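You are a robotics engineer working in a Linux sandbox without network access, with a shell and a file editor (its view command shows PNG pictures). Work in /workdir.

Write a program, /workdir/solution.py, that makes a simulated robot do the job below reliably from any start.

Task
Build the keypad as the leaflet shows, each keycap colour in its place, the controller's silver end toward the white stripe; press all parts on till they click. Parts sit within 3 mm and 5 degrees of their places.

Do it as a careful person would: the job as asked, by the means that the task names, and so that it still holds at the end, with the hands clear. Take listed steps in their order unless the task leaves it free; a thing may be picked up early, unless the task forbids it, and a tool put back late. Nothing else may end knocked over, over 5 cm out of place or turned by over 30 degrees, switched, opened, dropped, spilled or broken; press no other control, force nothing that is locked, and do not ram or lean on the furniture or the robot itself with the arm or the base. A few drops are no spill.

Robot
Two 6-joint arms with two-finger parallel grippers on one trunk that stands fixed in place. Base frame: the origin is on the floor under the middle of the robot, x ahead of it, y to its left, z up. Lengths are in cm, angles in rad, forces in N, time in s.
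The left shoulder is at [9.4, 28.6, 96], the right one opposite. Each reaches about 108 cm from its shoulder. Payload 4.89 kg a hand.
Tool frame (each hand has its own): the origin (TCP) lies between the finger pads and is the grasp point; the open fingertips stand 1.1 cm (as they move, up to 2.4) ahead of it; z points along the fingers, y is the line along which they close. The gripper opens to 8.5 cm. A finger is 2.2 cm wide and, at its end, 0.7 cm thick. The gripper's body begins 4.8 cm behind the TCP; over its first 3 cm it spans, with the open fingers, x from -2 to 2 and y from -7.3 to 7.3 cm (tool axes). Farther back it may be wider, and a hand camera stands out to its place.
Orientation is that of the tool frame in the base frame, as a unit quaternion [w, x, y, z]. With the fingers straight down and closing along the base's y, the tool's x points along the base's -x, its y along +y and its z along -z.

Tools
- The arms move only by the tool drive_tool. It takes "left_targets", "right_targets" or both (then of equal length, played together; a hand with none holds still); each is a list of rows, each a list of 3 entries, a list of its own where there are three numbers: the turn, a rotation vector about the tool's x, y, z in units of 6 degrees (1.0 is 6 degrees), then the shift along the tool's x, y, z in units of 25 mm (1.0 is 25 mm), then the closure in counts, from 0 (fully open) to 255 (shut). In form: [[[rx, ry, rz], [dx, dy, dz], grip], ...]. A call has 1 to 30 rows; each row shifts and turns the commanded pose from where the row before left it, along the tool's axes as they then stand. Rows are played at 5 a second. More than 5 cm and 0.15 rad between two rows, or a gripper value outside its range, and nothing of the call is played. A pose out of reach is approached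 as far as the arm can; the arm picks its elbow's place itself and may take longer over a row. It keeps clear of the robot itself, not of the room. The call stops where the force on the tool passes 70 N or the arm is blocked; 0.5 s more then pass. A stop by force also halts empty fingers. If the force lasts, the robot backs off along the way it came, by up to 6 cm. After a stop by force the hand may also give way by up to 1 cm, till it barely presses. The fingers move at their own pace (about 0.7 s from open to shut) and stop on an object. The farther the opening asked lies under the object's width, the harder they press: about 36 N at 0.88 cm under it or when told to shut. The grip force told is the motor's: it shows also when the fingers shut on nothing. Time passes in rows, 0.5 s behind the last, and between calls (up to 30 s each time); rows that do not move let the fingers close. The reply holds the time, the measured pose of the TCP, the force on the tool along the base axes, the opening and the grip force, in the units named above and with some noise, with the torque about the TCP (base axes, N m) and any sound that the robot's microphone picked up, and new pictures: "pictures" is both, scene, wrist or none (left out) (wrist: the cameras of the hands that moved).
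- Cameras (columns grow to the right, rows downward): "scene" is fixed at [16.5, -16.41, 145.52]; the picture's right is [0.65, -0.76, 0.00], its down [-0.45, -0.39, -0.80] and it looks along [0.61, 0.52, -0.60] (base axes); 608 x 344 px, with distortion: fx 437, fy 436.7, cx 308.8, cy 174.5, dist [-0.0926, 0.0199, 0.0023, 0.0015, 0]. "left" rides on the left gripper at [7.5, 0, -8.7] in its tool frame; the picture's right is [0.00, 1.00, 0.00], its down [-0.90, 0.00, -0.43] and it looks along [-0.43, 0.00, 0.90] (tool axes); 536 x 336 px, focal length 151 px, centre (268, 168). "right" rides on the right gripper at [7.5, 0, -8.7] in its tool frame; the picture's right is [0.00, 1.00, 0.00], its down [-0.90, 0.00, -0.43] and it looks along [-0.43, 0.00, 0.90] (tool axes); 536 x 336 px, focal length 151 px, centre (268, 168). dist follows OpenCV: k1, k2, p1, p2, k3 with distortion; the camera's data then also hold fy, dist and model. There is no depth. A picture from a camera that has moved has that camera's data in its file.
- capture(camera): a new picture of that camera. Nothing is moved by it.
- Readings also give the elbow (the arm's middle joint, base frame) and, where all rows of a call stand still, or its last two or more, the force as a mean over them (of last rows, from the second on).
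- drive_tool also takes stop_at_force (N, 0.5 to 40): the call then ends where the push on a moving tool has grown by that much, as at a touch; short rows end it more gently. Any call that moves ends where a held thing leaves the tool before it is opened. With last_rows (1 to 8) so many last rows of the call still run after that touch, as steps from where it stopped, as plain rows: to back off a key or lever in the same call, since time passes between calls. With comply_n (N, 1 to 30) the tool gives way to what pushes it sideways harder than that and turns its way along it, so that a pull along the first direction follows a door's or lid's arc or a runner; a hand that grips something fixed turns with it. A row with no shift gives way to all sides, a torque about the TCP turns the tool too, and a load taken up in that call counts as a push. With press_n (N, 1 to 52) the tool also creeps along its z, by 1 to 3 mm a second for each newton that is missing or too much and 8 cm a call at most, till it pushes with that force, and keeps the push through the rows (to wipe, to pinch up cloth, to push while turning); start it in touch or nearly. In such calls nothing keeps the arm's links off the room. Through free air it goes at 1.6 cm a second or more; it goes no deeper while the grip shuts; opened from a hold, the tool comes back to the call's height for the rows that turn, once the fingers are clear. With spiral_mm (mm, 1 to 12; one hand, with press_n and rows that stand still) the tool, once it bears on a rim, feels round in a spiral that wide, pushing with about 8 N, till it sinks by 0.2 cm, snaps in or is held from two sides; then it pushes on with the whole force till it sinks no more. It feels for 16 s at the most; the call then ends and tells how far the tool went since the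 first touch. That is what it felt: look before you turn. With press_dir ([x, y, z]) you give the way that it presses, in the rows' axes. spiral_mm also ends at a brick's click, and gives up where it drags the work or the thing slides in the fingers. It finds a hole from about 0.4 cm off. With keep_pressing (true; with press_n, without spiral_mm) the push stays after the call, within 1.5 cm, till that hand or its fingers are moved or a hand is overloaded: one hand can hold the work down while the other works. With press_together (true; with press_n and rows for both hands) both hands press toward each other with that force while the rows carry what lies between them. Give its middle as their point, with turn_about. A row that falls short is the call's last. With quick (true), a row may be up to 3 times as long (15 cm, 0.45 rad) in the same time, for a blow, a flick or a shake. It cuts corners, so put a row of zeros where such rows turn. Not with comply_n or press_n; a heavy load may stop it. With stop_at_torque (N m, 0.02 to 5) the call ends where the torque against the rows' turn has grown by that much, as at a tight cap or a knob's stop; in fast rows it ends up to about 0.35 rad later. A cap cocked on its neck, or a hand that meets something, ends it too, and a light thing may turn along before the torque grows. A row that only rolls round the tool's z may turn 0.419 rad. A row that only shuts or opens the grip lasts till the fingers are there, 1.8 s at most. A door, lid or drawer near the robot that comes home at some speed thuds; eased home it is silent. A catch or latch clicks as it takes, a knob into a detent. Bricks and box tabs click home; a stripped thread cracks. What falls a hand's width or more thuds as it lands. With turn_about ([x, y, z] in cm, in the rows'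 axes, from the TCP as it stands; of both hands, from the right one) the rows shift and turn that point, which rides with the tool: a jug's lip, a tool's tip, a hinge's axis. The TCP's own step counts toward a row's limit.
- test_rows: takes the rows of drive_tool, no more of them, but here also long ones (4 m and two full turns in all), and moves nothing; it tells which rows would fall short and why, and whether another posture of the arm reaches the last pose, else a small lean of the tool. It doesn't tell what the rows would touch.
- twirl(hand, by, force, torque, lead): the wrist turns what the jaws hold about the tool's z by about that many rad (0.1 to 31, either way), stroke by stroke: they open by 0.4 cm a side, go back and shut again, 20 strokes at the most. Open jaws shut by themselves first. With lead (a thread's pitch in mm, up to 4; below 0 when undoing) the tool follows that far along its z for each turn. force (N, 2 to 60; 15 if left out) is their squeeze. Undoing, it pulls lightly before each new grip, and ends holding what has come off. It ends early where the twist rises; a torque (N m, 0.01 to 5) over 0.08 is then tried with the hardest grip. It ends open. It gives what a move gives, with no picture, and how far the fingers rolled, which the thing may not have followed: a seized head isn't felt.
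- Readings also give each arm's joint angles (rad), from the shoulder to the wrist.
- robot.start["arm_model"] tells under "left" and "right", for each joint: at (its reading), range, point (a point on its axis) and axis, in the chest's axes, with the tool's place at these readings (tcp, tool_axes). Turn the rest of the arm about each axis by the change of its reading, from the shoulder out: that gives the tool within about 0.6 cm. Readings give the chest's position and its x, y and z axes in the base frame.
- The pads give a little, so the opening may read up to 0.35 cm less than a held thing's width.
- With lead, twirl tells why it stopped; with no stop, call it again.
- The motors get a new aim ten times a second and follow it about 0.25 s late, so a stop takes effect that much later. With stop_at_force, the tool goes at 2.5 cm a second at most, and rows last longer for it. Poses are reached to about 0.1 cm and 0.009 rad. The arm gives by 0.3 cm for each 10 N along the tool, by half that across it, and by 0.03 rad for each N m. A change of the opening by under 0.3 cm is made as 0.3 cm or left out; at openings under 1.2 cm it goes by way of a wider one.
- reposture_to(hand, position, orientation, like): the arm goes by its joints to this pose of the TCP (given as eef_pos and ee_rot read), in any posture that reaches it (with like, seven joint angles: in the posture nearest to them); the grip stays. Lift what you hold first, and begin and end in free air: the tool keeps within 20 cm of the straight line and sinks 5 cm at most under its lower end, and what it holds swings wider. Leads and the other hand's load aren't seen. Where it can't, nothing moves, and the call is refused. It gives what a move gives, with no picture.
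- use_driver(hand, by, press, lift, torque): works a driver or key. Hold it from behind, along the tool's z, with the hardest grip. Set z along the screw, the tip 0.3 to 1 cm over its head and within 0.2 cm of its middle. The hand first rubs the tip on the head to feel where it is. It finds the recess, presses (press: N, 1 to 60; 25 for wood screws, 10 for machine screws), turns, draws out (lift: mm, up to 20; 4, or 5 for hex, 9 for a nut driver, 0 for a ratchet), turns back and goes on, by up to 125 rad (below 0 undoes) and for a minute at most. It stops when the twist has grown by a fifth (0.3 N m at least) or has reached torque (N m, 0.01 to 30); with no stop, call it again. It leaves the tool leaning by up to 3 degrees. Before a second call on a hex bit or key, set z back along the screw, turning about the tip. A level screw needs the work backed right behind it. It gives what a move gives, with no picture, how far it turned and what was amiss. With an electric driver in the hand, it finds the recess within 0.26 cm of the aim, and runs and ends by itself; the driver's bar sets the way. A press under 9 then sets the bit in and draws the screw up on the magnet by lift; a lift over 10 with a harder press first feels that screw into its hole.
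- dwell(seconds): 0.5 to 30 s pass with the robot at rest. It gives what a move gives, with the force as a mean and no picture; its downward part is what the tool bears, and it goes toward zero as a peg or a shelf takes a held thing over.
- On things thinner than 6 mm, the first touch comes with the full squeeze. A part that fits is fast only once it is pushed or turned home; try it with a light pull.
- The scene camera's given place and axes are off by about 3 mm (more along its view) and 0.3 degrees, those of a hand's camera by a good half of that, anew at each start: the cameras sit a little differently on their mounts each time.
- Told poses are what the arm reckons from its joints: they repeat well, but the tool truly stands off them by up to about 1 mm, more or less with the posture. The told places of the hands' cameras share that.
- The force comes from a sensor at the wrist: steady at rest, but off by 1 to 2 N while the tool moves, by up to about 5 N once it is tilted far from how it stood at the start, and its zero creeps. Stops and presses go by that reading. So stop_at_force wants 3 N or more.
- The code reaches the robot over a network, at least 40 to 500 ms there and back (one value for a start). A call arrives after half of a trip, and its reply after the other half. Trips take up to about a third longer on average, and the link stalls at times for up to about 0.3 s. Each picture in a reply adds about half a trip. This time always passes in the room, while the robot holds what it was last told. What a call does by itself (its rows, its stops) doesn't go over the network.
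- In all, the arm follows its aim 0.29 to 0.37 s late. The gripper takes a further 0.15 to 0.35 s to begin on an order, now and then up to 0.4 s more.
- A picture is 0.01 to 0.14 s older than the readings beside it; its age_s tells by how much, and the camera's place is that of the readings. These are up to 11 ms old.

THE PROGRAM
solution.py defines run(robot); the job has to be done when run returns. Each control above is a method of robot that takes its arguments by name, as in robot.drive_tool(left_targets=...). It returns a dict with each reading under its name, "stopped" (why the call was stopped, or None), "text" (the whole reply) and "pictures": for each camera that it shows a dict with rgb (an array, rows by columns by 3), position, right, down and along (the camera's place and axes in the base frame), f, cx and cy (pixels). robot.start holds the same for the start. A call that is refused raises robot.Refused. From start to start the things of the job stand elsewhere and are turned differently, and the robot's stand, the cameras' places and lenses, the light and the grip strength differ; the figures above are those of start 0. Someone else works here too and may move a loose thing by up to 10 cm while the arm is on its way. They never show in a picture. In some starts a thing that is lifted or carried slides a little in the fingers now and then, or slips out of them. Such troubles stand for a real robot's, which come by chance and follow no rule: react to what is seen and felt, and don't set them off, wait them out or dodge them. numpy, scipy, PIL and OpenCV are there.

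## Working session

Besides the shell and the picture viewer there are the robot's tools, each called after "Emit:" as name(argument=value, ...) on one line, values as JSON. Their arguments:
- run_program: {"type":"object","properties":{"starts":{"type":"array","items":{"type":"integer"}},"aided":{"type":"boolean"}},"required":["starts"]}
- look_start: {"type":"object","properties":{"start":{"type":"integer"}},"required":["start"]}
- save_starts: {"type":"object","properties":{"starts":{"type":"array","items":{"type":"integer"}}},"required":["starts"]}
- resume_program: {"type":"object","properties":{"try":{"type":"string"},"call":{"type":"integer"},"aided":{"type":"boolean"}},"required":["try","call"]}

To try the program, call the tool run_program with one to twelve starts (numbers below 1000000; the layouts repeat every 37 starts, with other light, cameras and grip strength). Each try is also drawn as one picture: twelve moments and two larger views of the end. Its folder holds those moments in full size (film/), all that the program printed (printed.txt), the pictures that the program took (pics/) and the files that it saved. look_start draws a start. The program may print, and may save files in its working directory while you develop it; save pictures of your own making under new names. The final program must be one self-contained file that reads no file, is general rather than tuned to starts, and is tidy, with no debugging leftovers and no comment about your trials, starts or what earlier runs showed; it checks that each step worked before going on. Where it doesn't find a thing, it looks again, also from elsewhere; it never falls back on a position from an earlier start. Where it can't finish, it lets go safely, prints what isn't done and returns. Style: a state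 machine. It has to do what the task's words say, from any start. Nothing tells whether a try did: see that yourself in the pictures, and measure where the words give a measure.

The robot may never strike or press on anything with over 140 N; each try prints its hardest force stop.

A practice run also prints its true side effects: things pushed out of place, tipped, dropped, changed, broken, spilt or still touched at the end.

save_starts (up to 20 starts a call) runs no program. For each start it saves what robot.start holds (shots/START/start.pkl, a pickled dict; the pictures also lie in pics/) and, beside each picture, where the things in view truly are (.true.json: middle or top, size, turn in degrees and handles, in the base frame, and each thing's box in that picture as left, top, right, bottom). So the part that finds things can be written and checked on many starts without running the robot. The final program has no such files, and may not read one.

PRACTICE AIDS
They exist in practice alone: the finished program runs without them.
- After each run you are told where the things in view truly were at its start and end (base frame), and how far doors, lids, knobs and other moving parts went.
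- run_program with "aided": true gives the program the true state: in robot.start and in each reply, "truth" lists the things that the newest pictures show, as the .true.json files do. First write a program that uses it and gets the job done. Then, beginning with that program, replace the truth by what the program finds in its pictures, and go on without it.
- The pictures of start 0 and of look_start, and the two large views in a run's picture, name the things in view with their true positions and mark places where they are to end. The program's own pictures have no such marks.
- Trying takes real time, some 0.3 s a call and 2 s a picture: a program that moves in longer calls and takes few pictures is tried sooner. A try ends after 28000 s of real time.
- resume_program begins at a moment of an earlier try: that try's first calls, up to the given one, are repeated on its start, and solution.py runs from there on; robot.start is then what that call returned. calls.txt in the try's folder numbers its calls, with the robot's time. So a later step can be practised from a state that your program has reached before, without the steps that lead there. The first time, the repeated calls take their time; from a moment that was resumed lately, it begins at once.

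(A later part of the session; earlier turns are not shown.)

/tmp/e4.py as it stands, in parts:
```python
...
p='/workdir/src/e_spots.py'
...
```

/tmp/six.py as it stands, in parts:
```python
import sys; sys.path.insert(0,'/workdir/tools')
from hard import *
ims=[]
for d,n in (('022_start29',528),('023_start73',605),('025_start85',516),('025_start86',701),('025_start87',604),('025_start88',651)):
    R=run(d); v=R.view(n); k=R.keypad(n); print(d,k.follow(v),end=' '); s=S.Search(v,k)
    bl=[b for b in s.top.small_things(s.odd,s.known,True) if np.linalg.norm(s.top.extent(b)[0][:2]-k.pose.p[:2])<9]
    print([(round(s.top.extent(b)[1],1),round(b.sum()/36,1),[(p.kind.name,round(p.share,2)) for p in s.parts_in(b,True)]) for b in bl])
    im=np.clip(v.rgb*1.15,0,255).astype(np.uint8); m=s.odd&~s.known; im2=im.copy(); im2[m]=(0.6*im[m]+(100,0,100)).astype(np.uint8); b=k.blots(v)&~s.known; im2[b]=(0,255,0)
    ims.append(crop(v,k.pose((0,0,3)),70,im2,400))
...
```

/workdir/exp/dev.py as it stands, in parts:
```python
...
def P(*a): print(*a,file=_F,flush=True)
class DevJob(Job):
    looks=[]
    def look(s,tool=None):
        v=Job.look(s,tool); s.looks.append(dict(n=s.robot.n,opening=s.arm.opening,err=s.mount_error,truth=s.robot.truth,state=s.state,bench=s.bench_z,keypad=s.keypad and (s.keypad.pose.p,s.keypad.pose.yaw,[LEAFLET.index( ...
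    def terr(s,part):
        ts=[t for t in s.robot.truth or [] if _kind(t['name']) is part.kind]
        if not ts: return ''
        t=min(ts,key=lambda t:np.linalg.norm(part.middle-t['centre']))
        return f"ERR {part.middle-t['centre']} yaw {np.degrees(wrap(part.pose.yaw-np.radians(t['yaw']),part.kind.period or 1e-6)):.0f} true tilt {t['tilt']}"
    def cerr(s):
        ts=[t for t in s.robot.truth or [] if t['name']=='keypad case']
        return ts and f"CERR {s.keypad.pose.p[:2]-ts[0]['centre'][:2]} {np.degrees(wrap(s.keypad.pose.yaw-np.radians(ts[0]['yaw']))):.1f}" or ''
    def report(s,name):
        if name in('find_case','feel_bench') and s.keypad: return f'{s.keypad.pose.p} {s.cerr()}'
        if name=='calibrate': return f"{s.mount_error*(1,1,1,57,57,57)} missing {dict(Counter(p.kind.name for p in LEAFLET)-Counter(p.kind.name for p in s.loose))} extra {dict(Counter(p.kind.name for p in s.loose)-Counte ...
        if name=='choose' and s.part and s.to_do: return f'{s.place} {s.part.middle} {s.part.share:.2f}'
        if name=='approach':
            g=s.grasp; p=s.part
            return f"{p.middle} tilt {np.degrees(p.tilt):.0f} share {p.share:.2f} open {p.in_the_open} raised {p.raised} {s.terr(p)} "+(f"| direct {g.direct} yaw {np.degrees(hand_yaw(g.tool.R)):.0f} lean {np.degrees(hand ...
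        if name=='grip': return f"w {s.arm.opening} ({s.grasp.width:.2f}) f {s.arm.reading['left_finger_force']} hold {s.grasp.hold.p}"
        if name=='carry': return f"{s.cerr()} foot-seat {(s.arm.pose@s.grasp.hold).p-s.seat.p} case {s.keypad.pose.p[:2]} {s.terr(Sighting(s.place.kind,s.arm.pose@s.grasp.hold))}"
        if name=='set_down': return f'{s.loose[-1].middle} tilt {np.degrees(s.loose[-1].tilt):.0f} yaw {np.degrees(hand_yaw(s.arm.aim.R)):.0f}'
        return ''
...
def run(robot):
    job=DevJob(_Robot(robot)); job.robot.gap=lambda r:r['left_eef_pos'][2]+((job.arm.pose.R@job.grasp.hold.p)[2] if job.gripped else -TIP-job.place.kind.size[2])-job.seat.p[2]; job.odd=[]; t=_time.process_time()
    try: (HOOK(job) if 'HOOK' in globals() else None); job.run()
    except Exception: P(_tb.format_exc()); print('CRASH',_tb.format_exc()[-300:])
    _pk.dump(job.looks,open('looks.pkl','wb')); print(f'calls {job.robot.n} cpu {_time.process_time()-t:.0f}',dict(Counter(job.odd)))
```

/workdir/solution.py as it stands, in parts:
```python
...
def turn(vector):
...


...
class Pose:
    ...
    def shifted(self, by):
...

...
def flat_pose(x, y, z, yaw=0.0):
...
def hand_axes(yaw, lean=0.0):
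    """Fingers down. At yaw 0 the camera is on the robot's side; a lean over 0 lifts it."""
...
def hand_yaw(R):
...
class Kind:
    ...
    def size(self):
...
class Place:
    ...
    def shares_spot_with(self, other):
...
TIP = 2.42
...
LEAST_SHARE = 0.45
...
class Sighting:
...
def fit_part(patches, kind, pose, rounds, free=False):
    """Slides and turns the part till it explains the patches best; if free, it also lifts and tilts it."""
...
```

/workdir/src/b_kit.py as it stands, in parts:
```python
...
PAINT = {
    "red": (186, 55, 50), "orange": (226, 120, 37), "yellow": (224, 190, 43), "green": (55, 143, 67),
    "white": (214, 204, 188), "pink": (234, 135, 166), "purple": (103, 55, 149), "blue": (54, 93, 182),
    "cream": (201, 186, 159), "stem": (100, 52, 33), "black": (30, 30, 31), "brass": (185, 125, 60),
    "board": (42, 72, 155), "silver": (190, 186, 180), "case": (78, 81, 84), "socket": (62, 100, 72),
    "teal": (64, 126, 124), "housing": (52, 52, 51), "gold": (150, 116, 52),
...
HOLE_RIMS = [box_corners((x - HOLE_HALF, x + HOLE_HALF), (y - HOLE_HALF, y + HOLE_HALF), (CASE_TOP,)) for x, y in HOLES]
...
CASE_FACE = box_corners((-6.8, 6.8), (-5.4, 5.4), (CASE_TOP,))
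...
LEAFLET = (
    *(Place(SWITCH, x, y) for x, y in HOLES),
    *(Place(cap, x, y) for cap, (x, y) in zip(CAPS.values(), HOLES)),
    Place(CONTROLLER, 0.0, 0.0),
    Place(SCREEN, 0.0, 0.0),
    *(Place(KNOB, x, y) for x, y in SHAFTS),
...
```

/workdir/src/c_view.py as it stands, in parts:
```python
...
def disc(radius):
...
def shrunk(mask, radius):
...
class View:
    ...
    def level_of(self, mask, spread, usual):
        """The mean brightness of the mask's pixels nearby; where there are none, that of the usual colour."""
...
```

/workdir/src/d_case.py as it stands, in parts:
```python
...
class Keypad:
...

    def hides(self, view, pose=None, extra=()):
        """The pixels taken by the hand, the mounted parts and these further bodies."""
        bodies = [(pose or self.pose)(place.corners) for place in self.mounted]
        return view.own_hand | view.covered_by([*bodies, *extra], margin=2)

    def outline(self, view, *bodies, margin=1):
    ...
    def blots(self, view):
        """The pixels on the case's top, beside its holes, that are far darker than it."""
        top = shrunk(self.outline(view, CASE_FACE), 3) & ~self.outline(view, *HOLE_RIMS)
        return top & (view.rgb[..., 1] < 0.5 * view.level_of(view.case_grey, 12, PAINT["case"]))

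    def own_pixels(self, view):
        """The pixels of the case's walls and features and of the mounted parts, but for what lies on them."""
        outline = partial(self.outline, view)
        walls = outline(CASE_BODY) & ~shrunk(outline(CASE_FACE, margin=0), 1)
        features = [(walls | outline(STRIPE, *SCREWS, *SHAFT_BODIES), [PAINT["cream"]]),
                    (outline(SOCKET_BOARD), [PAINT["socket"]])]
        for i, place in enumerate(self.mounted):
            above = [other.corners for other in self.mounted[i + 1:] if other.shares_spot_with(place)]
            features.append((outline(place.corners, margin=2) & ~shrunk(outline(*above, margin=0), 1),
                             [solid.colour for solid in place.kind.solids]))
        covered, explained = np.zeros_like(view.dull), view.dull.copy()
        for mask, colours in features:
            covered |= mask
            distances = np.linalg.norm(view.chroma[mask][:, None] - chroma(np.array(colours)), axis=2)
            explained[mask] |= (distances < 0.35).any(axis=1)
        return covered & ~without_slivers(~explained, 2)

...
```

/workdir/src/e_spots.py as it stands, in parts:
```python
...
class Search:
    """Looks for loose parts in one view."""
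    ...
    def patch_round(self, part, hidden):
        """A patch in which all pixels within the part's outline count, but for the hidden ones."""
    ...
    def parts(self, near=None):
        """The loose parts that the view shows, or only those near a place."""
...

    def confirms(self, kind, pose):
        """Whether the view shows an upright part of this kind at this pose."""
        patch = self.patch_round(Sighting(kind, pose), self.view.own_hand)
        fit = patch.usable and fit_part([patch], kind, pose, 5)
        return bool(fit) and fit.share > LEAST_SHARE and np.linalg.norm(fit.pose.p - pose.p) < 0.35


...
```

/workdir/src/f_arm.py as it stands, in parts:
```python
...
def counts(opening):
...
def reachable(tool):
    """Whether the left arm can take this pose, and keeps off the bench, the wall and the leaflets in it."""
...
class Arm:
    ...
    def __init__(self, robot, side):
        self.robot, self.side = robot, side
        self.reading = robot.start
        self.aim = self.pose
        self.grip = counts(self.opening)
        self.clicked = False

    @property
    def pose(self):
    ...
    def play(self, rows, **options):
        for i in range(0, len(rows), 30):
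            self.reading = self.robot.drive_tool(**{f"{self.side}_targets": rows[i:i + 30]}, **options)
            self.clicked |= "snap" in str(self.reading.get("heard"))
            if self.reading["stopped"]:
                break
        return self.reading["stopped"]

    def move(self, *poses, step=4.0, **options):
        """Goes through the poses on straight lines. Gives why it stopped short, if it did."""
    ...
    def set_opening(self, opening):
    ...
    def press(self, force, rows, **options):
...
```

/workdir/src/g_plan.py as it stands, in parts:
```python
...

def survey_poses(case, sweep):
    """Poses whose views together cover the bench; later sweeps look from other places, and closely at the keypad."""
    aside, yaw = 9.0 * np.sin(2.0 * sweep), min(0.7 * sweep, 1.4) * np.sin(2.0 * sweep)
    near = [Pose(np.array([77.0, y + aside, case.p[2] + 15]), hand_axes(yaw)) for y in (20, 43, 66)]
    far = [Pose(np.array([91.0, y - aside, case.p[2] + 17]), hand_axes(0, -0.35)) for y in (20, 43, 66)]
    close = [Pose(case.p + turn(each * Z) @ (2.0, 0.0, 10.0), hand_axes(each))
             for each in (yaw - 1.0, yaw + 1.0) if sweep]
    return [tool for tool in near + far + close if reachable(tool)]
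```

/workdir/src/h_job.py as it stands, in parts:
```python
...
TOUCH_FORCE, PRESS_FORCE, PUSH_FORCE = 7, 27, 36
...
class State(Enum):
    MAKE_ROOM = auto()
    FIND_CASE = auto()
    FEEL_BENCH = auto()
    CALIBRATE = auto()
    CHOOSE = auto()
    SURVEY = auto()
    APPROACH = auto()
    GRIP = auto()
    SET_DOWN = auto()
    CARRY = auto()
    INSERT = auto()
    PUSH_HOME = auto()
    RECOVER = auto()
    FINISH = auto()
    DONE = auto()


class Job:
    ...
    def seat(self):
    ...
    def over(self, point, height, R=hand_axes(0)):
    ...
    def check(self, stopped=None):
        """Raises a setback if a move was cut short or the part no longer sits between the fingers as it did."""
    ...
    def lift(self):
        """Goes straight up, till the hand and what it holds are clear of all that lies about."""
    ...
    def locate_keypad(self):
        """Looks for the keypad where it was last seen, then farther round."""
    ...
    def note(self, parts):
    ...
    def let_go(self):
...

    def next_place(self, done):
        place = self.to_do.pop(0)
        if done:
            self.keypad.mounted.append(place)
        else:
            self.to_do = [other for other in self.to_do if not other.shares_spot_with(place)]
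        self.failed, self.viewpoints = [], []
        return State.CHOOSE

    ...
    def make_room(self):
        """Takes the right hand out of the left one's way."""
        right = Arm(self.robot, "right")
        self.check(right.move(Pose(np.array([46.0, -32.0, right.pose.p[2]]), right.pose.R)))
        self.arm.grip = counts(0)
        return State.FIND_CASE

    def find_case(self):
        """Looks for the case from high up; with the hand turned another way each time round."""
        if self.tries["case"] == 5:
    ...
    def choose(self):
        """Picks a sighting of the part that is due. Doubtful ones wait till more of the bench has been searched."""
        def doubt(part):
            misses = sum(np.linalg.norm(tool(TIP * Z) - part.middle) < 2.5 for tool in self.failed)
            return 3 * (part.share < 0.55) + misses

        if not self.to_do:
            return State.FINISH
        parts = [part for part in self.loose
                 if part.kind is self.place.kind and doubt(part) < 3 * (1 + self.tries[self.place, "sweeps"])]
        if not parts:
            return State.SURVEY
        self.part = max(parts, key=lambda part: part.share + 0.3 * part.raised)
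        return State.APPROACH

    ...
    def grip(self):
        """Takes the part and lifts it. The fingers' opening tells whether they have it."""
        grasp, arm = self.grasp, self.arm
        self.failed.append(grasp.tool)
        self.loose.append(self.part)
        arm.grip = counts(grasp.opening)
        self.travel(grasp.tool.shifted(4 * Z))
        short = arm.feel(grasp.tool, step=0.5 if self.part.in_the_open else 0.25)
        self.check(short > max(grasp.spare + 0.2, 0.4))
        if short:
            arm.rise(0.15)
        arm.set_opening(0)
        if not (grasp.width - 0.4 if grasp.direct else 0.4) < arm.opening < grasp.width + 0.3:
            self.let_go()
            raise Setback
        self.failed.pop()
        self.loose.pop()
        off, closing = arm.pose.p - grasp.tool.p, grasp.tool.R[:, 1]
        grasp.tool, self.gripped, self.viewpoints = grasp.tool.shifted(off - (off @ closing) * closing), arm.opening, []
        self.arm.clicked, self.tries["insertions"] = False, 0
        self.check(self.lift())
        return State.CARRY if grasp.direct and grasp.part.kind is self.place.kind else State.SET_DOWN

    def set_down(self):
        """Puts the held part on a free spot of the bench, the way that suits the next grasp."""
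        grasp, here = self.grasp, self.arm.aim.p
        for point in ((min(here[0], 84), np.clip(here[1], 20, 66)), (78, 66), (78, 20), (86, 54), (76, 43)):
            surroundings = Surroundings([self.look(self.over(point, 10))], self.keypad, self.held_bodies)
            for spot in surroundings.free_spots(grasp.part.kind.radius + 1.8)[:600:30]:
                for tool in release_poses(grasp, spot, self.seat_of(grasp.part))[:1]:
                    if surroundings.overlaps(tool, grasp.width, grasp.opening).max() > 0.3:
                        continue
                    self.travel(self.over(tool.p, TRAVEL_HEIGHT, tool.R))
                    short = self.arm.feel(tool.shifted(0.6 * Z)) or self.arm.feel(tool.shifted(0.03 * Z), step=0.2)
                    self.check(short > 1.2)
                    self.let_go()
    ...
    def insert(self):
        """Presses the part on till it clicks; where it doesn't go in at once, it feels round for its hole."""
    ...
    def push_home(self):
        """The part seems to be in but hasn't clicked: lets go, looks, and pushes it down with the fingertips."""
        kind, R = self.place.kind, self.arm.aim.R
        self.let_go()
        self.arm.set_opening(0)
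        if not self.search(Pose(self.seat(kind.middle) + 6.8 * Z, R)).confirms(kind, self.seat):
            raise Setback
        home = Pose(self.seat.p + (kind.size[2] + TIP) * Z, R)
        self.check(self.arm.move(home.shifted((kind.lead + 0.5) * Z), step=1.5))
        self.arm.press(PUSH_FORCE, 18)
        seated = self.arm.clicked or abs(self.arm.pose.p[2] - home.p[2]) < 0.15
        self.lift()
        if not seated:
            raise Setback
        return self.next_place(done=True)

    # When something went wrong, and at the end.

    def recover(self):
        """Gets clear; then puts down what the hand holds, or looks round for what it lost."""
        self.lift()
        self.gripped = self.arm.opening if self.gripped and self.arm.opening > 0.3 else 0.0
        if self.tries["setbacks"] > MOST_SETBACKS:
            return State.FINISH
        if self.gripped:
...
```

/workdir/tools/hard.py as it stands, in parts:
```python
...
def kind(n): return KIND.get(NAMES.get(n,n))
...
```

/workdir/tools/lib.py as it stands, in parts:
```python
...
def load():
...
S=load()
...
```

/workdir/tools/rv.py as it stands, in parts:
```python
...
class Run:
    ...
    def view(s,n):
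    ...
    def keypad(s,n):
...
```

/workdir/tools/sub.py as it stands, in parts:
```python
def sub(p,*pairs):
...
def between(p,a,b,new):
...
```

View /workdir/v/a.png

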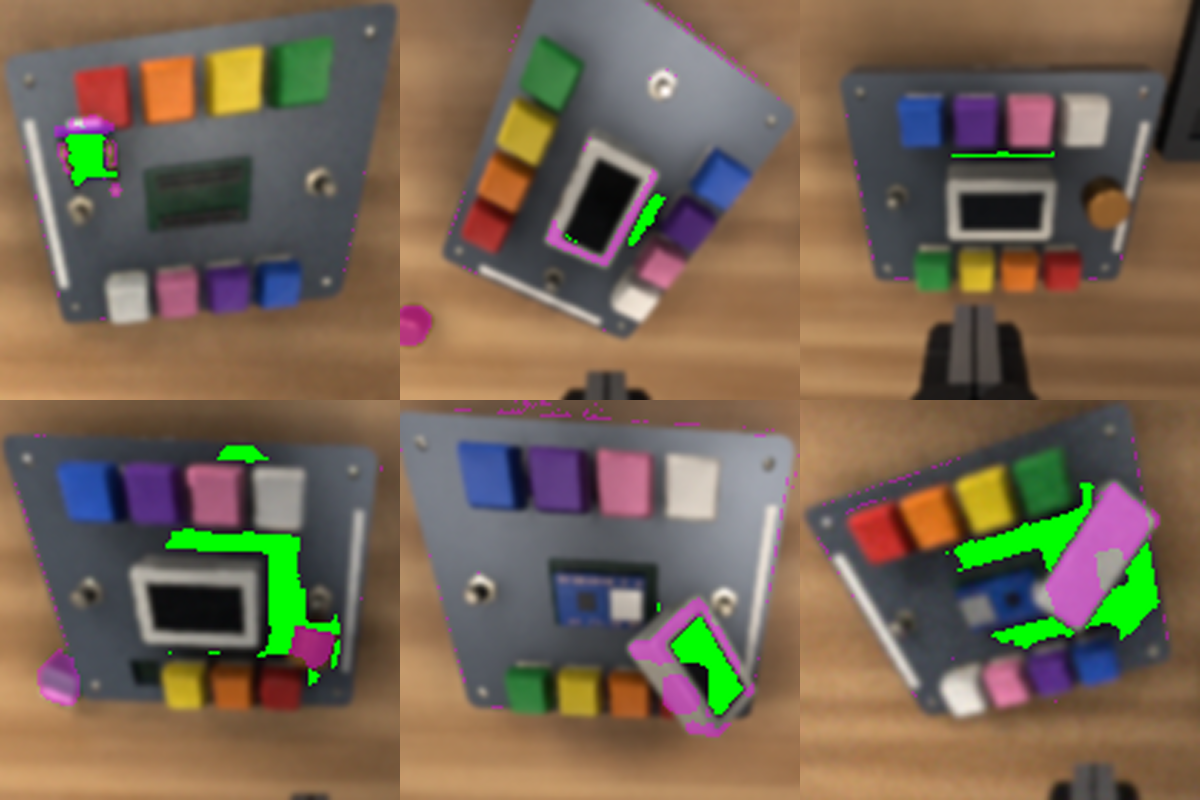

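```bash
cd /workdir/tools && export OMP_NUM_THREADS=1 OPENBLAS_NUM_THREADS=1; python - <<'E'
from sub import *
sub('/workdir/src/d_case.py',('''        """The pixels on the case's top, beside its holes, that are far darker than it."""
        top = shrunk(self.outline(view, CASE_FACE), 3) & ~self.outline(view, *HOLE_RIMS)
        return top & (view.rgb[..., 1] < 0.5 * view.level_of(view.case_grey, 12, PAINT["case"]))
''','''        """The pixels on the case's top, beside its holes, that are far darker than it, and more sharply than shade."""
        top, green = shrunk(self.outline(view, CASE_FACE), 3) & ~self.outline(view, *HOLE_RIMS), view.rgb[..., 1]
        level = np.minimum(view.level_of(view.case_grey, 12, PAINT["case"]), cv2.dilate(green, disc(4)))
        return top & (green < 0.5 * level)
'''))
E
python /tmp/six.py; time python hard.py eval "c[2]>76.2"
```

```text
022_start29 True [(1.4, np.float64(4.5), [])]
023_start73 True [(3.3, np.float64(5.9), [])]
025_start85 True []
025_start86 True [(3.0, np.float64(8.9), [('knob', np.float64(0.77))])]
025_start87 True [(3.5, np.float64(11.3), []), (1.2, np.float64(3.3), []), (1.2, np.float64(1.4), [])]
025_start88 True [(4.1, np.float64(21.1), [('screen', np.float64(0.81))])]
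('keycap', 'close', 'hard') {'ok': 26, 'wrong': 0, 'none': 0, 'tiltbad': 9} share 0.90
('keycap', 'far', 'hard') {'ok': 13, 'wrong': 0, 'none': 7, 'tiltbad': 4} share 0.92
('roller', 'close', 'hard') {'ok': 25, 'wrong': 0, 'none': 2, 'tiltbad': 4} share 0.78
('roller', 'far', 'hard') {'ok': 12, 'wrong': 0, 'none': 4, 'tiltbad': 2} share 0.84
('screen', 'close', 'hard') {'ok': 20, 'wrong': 0, 'none': 3, 'tiltbad': 3} share 0.74
('screen', 'far', 'hard') {'ok': 11, 'wrong': 0, 'none': 6, 'tiltbad': 0} share 0.84
('switch', 'close', 'hard') {'ok': 27, 'wrong': 0, 'none': 0, 'tiltbad': 1} share 0.86
('switch', 'far', 'hard') {'ok': 14, 'wrong': 0, 'none': 2, 'tiltbad': 0} share 0.87
real	1m26.592s
user	2m50.149s
sys	0m0.569s
```

View /workdir/v/a.png

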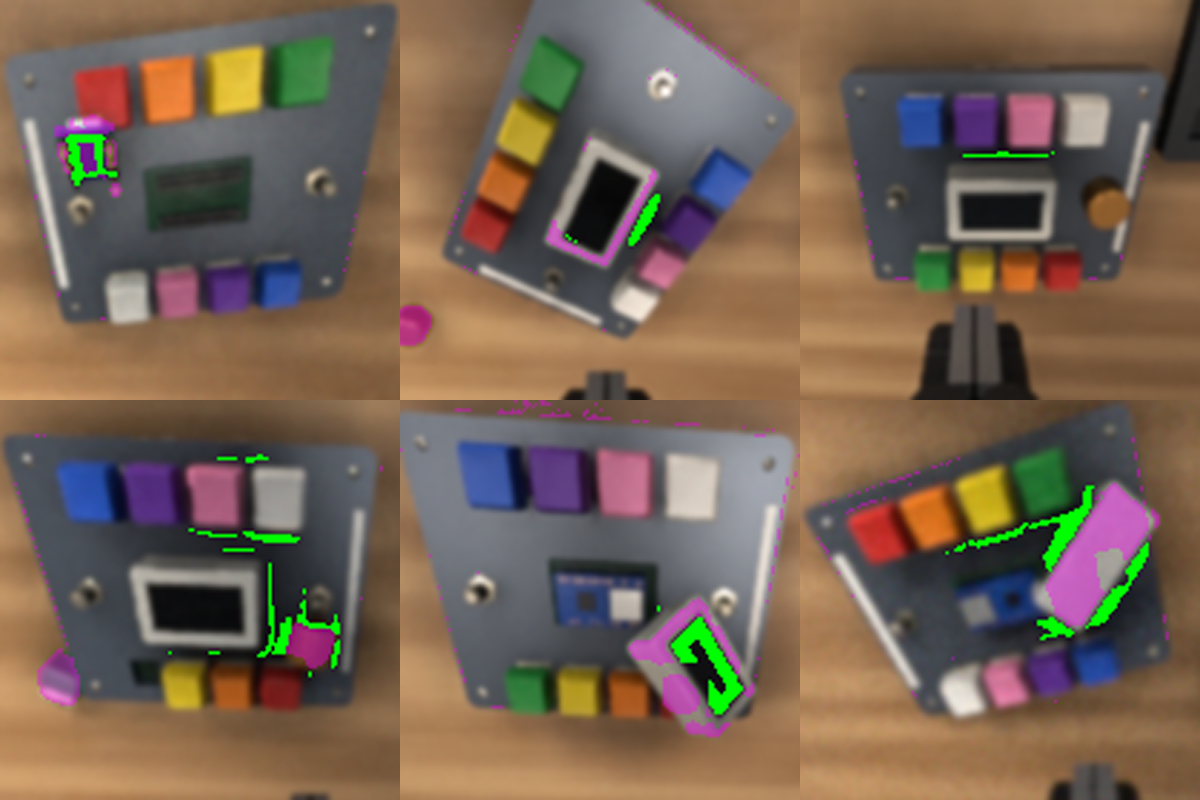

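```bash
cd /workdir && awk '/DROP knob/{f=1} f' runs/025_start85/note.txt | grep -v -E "survey|choose>SURVEY" | cut -c1-190 | head -42; echo; awk '/DROP screen/{f=1} f' runs/023_start73/note.txt | grep -v -E "survey|choose>SURVEY" | cut -c1-190 | head -12
```

```text
DROP knob at (-4.9, +0.0) keypad [79.29 35.96]
 436  823.5 recover>CHOOSE 
 439  823.5 choose>APPROACH knob at (-4.9, +0.0) [79.22 21.87 74.83] 0.90
 439  831.1 approach>GRIP [79.21 21.84 74.83] tilt 0 share 0.85 open True raised False  | direct True yaw -7 lean 0>0 cost 0.4 spare 0.0 play 1.2
 443  839.2 grip>CARRY w 2.0 (2.02) f 24.5 hold [0.   0.   2.82]
 447  846.1 carry>INSERT CERR [0.09 0.07] 0.3 foot-seat [-0.03  0.01  1.33] case [79.89 39.27] 
   [454] press 7 None at [79.81 44.14 79.94] gap 0.91 None  [] F [-2.4, -4.2, 6.5] w 2.0
   [455] press 7 4 at [79.78 44.08 79.12] gap 0.09 None it sank and bears again,  [' [-0.03, -0.07, -0.82]'] F [0.2, -1.6, 0.9] w 2.0
   [456] press 27 None at [79.78 44.08 78.4 ] gap -0.63 snap  [] F [-9.6, -2.4, 26.4] w 1.97
 453  856.9 insert>CHOOSE 
 458  856.9 choose>APPROACH knob at (+4.9, +0.0) [82.49 30.78 74.97] 0.75
 458  864.2 approach>GRIP [82.57 30.79 74.97] tilt 90 share 0.78 open True raised False  | direct False yaw -86 lean -16>-16 cost 8.9 spare 0.0 play 1.2
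 462  872.1 grip>SET_DOWN w 1.71 (1.71) f 24.7 hold [-0.01  0.85  1.95]
 466  886.8 set_down>CHOOSE [79.59 25.95 74.97] tilt 90 yaw -90
 473  886.8 choose>APPROACH knob at (+4.9, +0.0) [79.59 25.95 74.97] 1.00
 473  892.4 approach>GRIP [79.71 25.89 74.97] tilt 90 share 0.81 open True raised False  | direct False yaw -1 lean 2>2 cost 7.0 spare 0.0 play 1.2
 477  900.3 grip>SET_DOWN w 2.0 (2.12) f 24.0 hold [0.89 0.   2.  ]
 481  912.6 set_down>CHOOSE [76.22 25.71 74.97] tilt 90 yaw 90
 488  912.6 choose>APPROACH knob at (+4.9, +0.0) [76.22 25.71 74.97] 1.00
 488  922.3 approach>GRIP [75.92 25.7  74.97] tilt 90 share 0.80 open True raised False  | direct False yaw 88 lean -34>56 cost 4.1 spare 0.0 play 1.2
 492  932.1 grip>SET_DOWN w 1.97 (2.12) f 25.1 hold [-0.94  0.    2.75]
 496  947.1 set_down>CHOOSE [71.66 24.07 74.83] tilt 0 yaw 90
 503  947.1 choose>APPROACH knob at (+4.9, +0.0) [71.66 24.07 74.83] 1.00
 503  957.2 approach>GRIP [71.82 24.21 74.83] tilt 0 share 0.84 open True raised False  | direct True yaw 7 lean 0>0 cost 0.4 spare 0.0 play 1.2
 507  965.3 grip>CARRY w 2.0 (2.12) f 24.7 hold [-0.02  0.    2.93]
DROP knob at (+4.9, +0.0) keypad [78.21 37.87]
 513  971.3 recover>CHOOSE 
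 520  974.5 choose>APPROACH knob at (+4.9, +0.0) [67.56 34.55 74.83] 0.77
 520  980.9 approach>GRIP [67.6  34.62 74.97] tilt 90 share 0.86 open True raised False  | direct False yaw 29 lean 47>-34 cost 5.5 spare 0.0 play 1.2
 524  991.5 grip>SET_DOWN w 2.0 (2.12) f 24.4 hold [ 0.46 -0.    2.96]
   [533] STOP stopped in row 4 (left hand): the force on the tool changed by as much as was asked; the commanded pose now lies on the row's line None [64.23, 33.46, 76.98] [0.3, 1.8, 0.9]
 528 1003.3 set_down>CHOOSE [65.61 33.46 74.96] tilt 9 yaw -0
 535 1003.3 choose>APPROACH knob at (+4.9, +0.0) [65.61 33.46 74.96] 1.00
 535 1010.5 approach>GRIP [65.5  33.5  74.83] tilt 0 share 0.86 open True raised False  | direct True yaw 4 lean 0>0 cost 0.3 spare 0.0 play 1.2
 539 1018.5 grip>CARRY w 1.97 (2.02) f 24.7 hold [-0.05 -0.    2.79]
 543 1026.6 carry>INSERT CERR [0.04 0.05] 0.3 foot-seat [-0.07  0.06  1.25] case [79.84 39.25] 
   [551] press 7 None at [79.87 34.37 79.09] gap 0.09 None  [] F [-1.8, -0.4, 6.3] w 1.97
   [552] press 27 None at [79.85 34.4  78.39] gap -0.61 snap  [] F [-8.4, 0.5, 27.0] w 1.97
 550 1034.8 insert>CHOOSE 
 554 1034.8 choose>FINISH 
 554 1038.2 finish>DONE 

DROP screen at (+0.0, +0.0) seat [76.04 34.53]
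 602 1275.3 recover>CHOOSE 
 633 1332.3 choose>APPROACH screen at (+0.0, +0.0) [75.28 36.1  80.04] 0.45
 633 1356.8 approach>GRIP [75.78 34.33 76.91] tilt 4 share 0.24 open False raised True ERR [ 0.08 -0.07 -0.19] yaw -1 true tilt 0 | direct False yaw 64 lean 0>0 cost 5.7 spare 1.2 play 1.2
 639 1371.1 grip>SET_DOWN w 4.79 (4.85) f 40.0 hold [-0.15 -0.03  2.81]
 643 1385.1 set_down>CHOOSE [69.79 21.95 75.05] tilt 4 yaw -0
 650 1385.1 choose>APPROACH screen at (+0.0, +0.0) [69.79 21.95 75.05] 1.00
 650 1391.8 approach>GRIP [69.7  22.01 74.88] tilt 0 share 0.92 open True raised False ERR [-0.1  -0.09 -0.12] yaw -1 true tilt 0 | direct True yaw -1 lean 0>0 cost 0.2 spare 0.0 play 1.2
 654 1404.0 grip>CARRY w 4.79 (4.78) f 40.8 hold [-0.01  0.    3.19]
 658 1413.2 carry>INSERT CERR [-0.03 -0.14] -0.1 foot-seat [0.03 0.03 1.58] case [75.77 34.26] ERR [-0.    0.1  -0.45] yaw 0 true tilt 0
   [666] press 7 None at [75.78 34.3  79.22] gap 0.12 None  [] F [-2.9, -0.3, 6.7] w 4.79
   [667] press 27 None at [75.75 34.31 79.09] gap -0.01 snap  [] F [-10.6, 1.2, 27.9] w 4.79
```

```bash
cd /workdir/tools && python - <<'E'
from sub import *
sub('/workdir/src/d_case.py',
('''    def hides(self, view, pose=None, extra=()):
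''','''    def mounted_over(self, place):
        return [other for other in self.mounted[self.mounted.index(place) + 1:] if other.shares_spot_with(place)]

    def hides(self, view, pose=None, extra=()):
'''),
('''        for i, place in enumerate(self.mounted):
            above = [other.corners for other in self.mounted[i + 1:] if other.shares_spot_with(place)]
''','''        for place in self.mounted:
            above = [other.corners for other in self.mounted_over(place)]
'''))
sub('/workdir/src/e_spots.py',
('''    def confirms(self, kind, pose):
        """Whether the view shows an upright part of this kind at this pose."""
        patch = self.patch_round(Sighting(kind, pose), self.view.own_hand)
        fit = patch.usable and fit_part([patch], kind, pose, 5)
        return bool(fit) and fit.share > LEAST_SHARE and np.linalg.norm(fit.pose.p - pose.p) < 0.35
''','''    def match(self, place):
        """How much of what the view shows at a place of the keypad is explained by that part sitting there."""
        pose = self.keypad.pose @ place.pose
        patch = self.patch_round(Sighting(place.kind, pose), self.view.own_hand)
        fit = patch.usable and fit_part([patch], place.kind, pose, 5)
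        return fit.share if fit and np.linalg.norm(fit.pose.p - pose.p) < 0.35 else 0.0
'''))
sub('/workdir/src/f_arm.py',
('''        self.clicked = False

''','''        self.clicked = False         # a part was heard to snap home
        self.popped = False          # a part was heard to come loose

'''),
('''            self.clicked |= "snap" in str(self.reading.get("heard"))
''','''            heard = str(self.reading.get("heard"))
            self.clicked |= "snap" in heard
            self.popped |= "pop" in heard
'''))
between('/workdir/src/g_plan.py','def survey_poses(case, sweep):',None,'''def keypad_poses(case, yaw=0.0):
    """Poses that show the keypad closely, from two sides."""
    choices = [[Pose(case.p + turn(each * Z) @ (2.0, 0.0, 10.0), hand_axes(each))
                for each in yaw + side * np.array([1.0, 0.6, 0.2])] for side in (-1, 1)]
    return [tool for tools in choices for tool in islice(filter(reachable, tools), 1)]


def survey_poses(case, sweep):
    """Poses whose views together cover the bench; later sweeps look from other places, and closely at the keypad."""
    aside, yaw = 9.0 * np.sin(2.0 * sweep), min(0.7 * sweep, 1.4) * np.sin(2.0 * sweep)
    near = [Pose(np.array([77.0, y + aside, case.p[2] + 15]), hand_axes(yaw)) for y in (20, 43, 66)]
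    far = [Pose(np.array([91.0, y - aside, case.p[2] + 17]), hand_axes(0, -0.35)) for y in (20, 43, 66)]
    return [tool for tool in near + far if reachable(tool)] + (keypad_poses(case, yaw) if sweep else [])
''')
sub('/workdir/src/h_job.py',
('''    PUSH_HOME = auto()
''','''    PUSH_HOME = auto()
    INSPECT = auto()
'''),
('''        if not self.to_do:
            return State.FINISH
''','''        if not self.to_do:
            return State.INSPECT
'''),
('''    def next_place(self, done):
''','''    def push_down(self, place):
        """Pushes a part that sits on its seat with the shut fingertips. Says whether it is home then."""
        home = Pose(self.keypad.pose(place.pose((place.kind.size[2] + TIP) * Z)), self.arm.aim.R)
        self.check(self.arm.move(home.shifted((place.kind.lead + 0.5) * Z), step=1.5))
        self.arm.clicked = False
        self.arm.press(PUSH_FORCE, 18)
        seated = self.arm.clicked or abs(self.arm.pose.p[2] - home.p[2]) < 0.15
        self.lift()
        return seated

    def next_place(self, done):
'''),
('''        self.arm.grip = counts(0)
        tools = [self.over(self.arm.aim.p + (out, 0, 0), 14, hand_axes(0, -0.2)) for out in (2, -3, -8)]
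        self.note(self.search(next(filter(reachable, tools), tools[-1])).parts())
''','''        self.arm.grip = counts(0)
        tools = [self.over(self.arm.aim.p + (out, 0, 0), 14, hand_axes(0, -0.2)) for out in (2, -3, -8)]
        for tool in (next(filter(reachable, tools), tools[-1]), *keypad_poses(self.keypad.pose)):
            self.note(self.search(tool).parts())
'''))
between('/workdir/src/h_job.py','        kind, R = self.place.kind, self.arm.aim.R\n','    # When something went wrong','''        self.let_go()
        self.arm.set_opening(0)
        search = self.search(Pose(self.seat(self.place.kind.middle) + 6.8 * Z, self.arm.aim.R))
        if search.match(self.place) < LEAST_SHARE or not self.push_down(self.place):
            raise Setback
        return self.next_place(done=True)

    def inspect(self):
        """Checks that each part is still on, and presses all again if one came loose. What is off is due again."""
        self.arm.grip = counts(0)
        self.locate_keypad()
        searches = [self.search(tool) for tool in keypad_poses(self.keypad.pose)]
        for place in self.keypad.mounted[::-1]:
            if self.keypad.mounted_over(place):
                continue
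            if max(search.match(place) for search in searches) < 0.3 or self.arm.popped and not self.push_down(place):
                self.keypad.mounted.remove(place)
                self.to_do.insert(0, place)
        self.arm.popped = False
        return State.CHOOSE if self.to_do else State.FINISH

''')
sub('/workdir/exp/dev.py',
("else -TIP-job.place.kind.size[2])-job.seat.p[2];","else -TIP-job.place.kind.size[2])-job.seat.p[2] if job.to_do else r['left_eef_pos'][2]-TIP-job.bench_z;"),
("        if name=='set_down': return","        if name=='inspect': return f'{[str(p) for p in s.to_do]} matches {_M}'\n        if name=='set_down': return"),
("class DevJob(Job):","_M=[]; _match=Search.match\ndef _m(s,p): r=_match(s,p); _M.append(round(float(r),2)); return r\nSearch.match=_m\nclass DevJob(Job):"))
E
cd /workdir; python tools/mk.py; awk 'length>120' solution.py; python - <<'E'
import sys; sys.path.insert(0,'/workdir/tools')
from rv import *
xs=[]
for d in sorted(glob.glob('/workdir/runs/0*/looks.pkl')):
    L=pickle.load(open(d,'rb')); xs+=[l['keypad'][0] for l in L if l['keypad']][::20]
xs=np.array(xs); print(xs.min(0),xs.max(0))
for x in (62,70,80,88,92,95):
    print(x,[[round(float(S.hand_yaw(t.R)),1) for t in S.keypad_poses(S.flat_pose(x,y,74))] for y in (15,25,35,45,55,65)])
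E
```

```text
[70.26 28.79 73.5 ] [90.27 49.44 74.36]
62 [[-1.0, 1.0], [-1.0, 1.0], [-1.0, 1.0], [-1.0, 1.0], [-1.0, 1.0], [-1.0, 1.0]]
70 [[-1.0, 1.0], [-1.0, 1.0], [-1.0, 1.0], [-1.0, 1.0], [-1.0, 1.0], [-1.0, 1.0]]
80 [[-1.0, 1.0], [-1.0, 1.0], [-1.0, 1.0], [-1.0, 1.0], [-1.0, 1.0], [-1.0, 1.0]]
88 [[-1.0, 1.0], [-1.0, 1.0], [-1.0, 1.0], [-1.0, 1.0], [-1.0, 1.0], [-1.0, 1.0]]
92 [[1.0], [-1.0, 1.0], [-1.0, 1.0], [-1.0, 1.0], [-1.0, 1.0], [-1.0, 1.0]]
95 [[], [], [-1.0, 1.0], [-1.0, 1.0], [], []]
```

```bash
cd /workdir && python - <<'E'
import sys; sys.path.insert(0,'tools')
from sub import *
sub('/workdir/src/h_job.py',
('''            if self.keypad.mounted_over(place):
                continue
            if max(search.match(place) for search in searches) < 0.3 or self.arm.popped and not self.push_down(place):
''','''            if self.keypad.mounted_over(place):
                continue
            gone = max((search.match(place) for search in searches), default=1.0) < 0.3
            if gone or self.arm.popped and not self.push_down(place):
'''))
E
cat > exp/skip.py <<'E'

def HOOK(job):
    rng=np.random.default_rng(int(abs(job.robot.start['left_eef_pos'][0])*100)); choose=job.choose
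    skip={LEAFLET[rng.choice([8,9,10,11,11,12,12,13,14,15])],LEAFLET[rng.choice([17,18,19])]}; pop=rng.random()<0.5
    P('SKIP',[str(p) for p in skip],pop)
    def skipping():
        if job.to_do and job.place in skip:
            skip.remove(job.place); job.arm.popped=pop; return job.next_place(done=True)
        return choose()
    job.choose=skipping
E
python tools/mk.py exp/dev.py exp/skip.py
```

```text
(no output)
```

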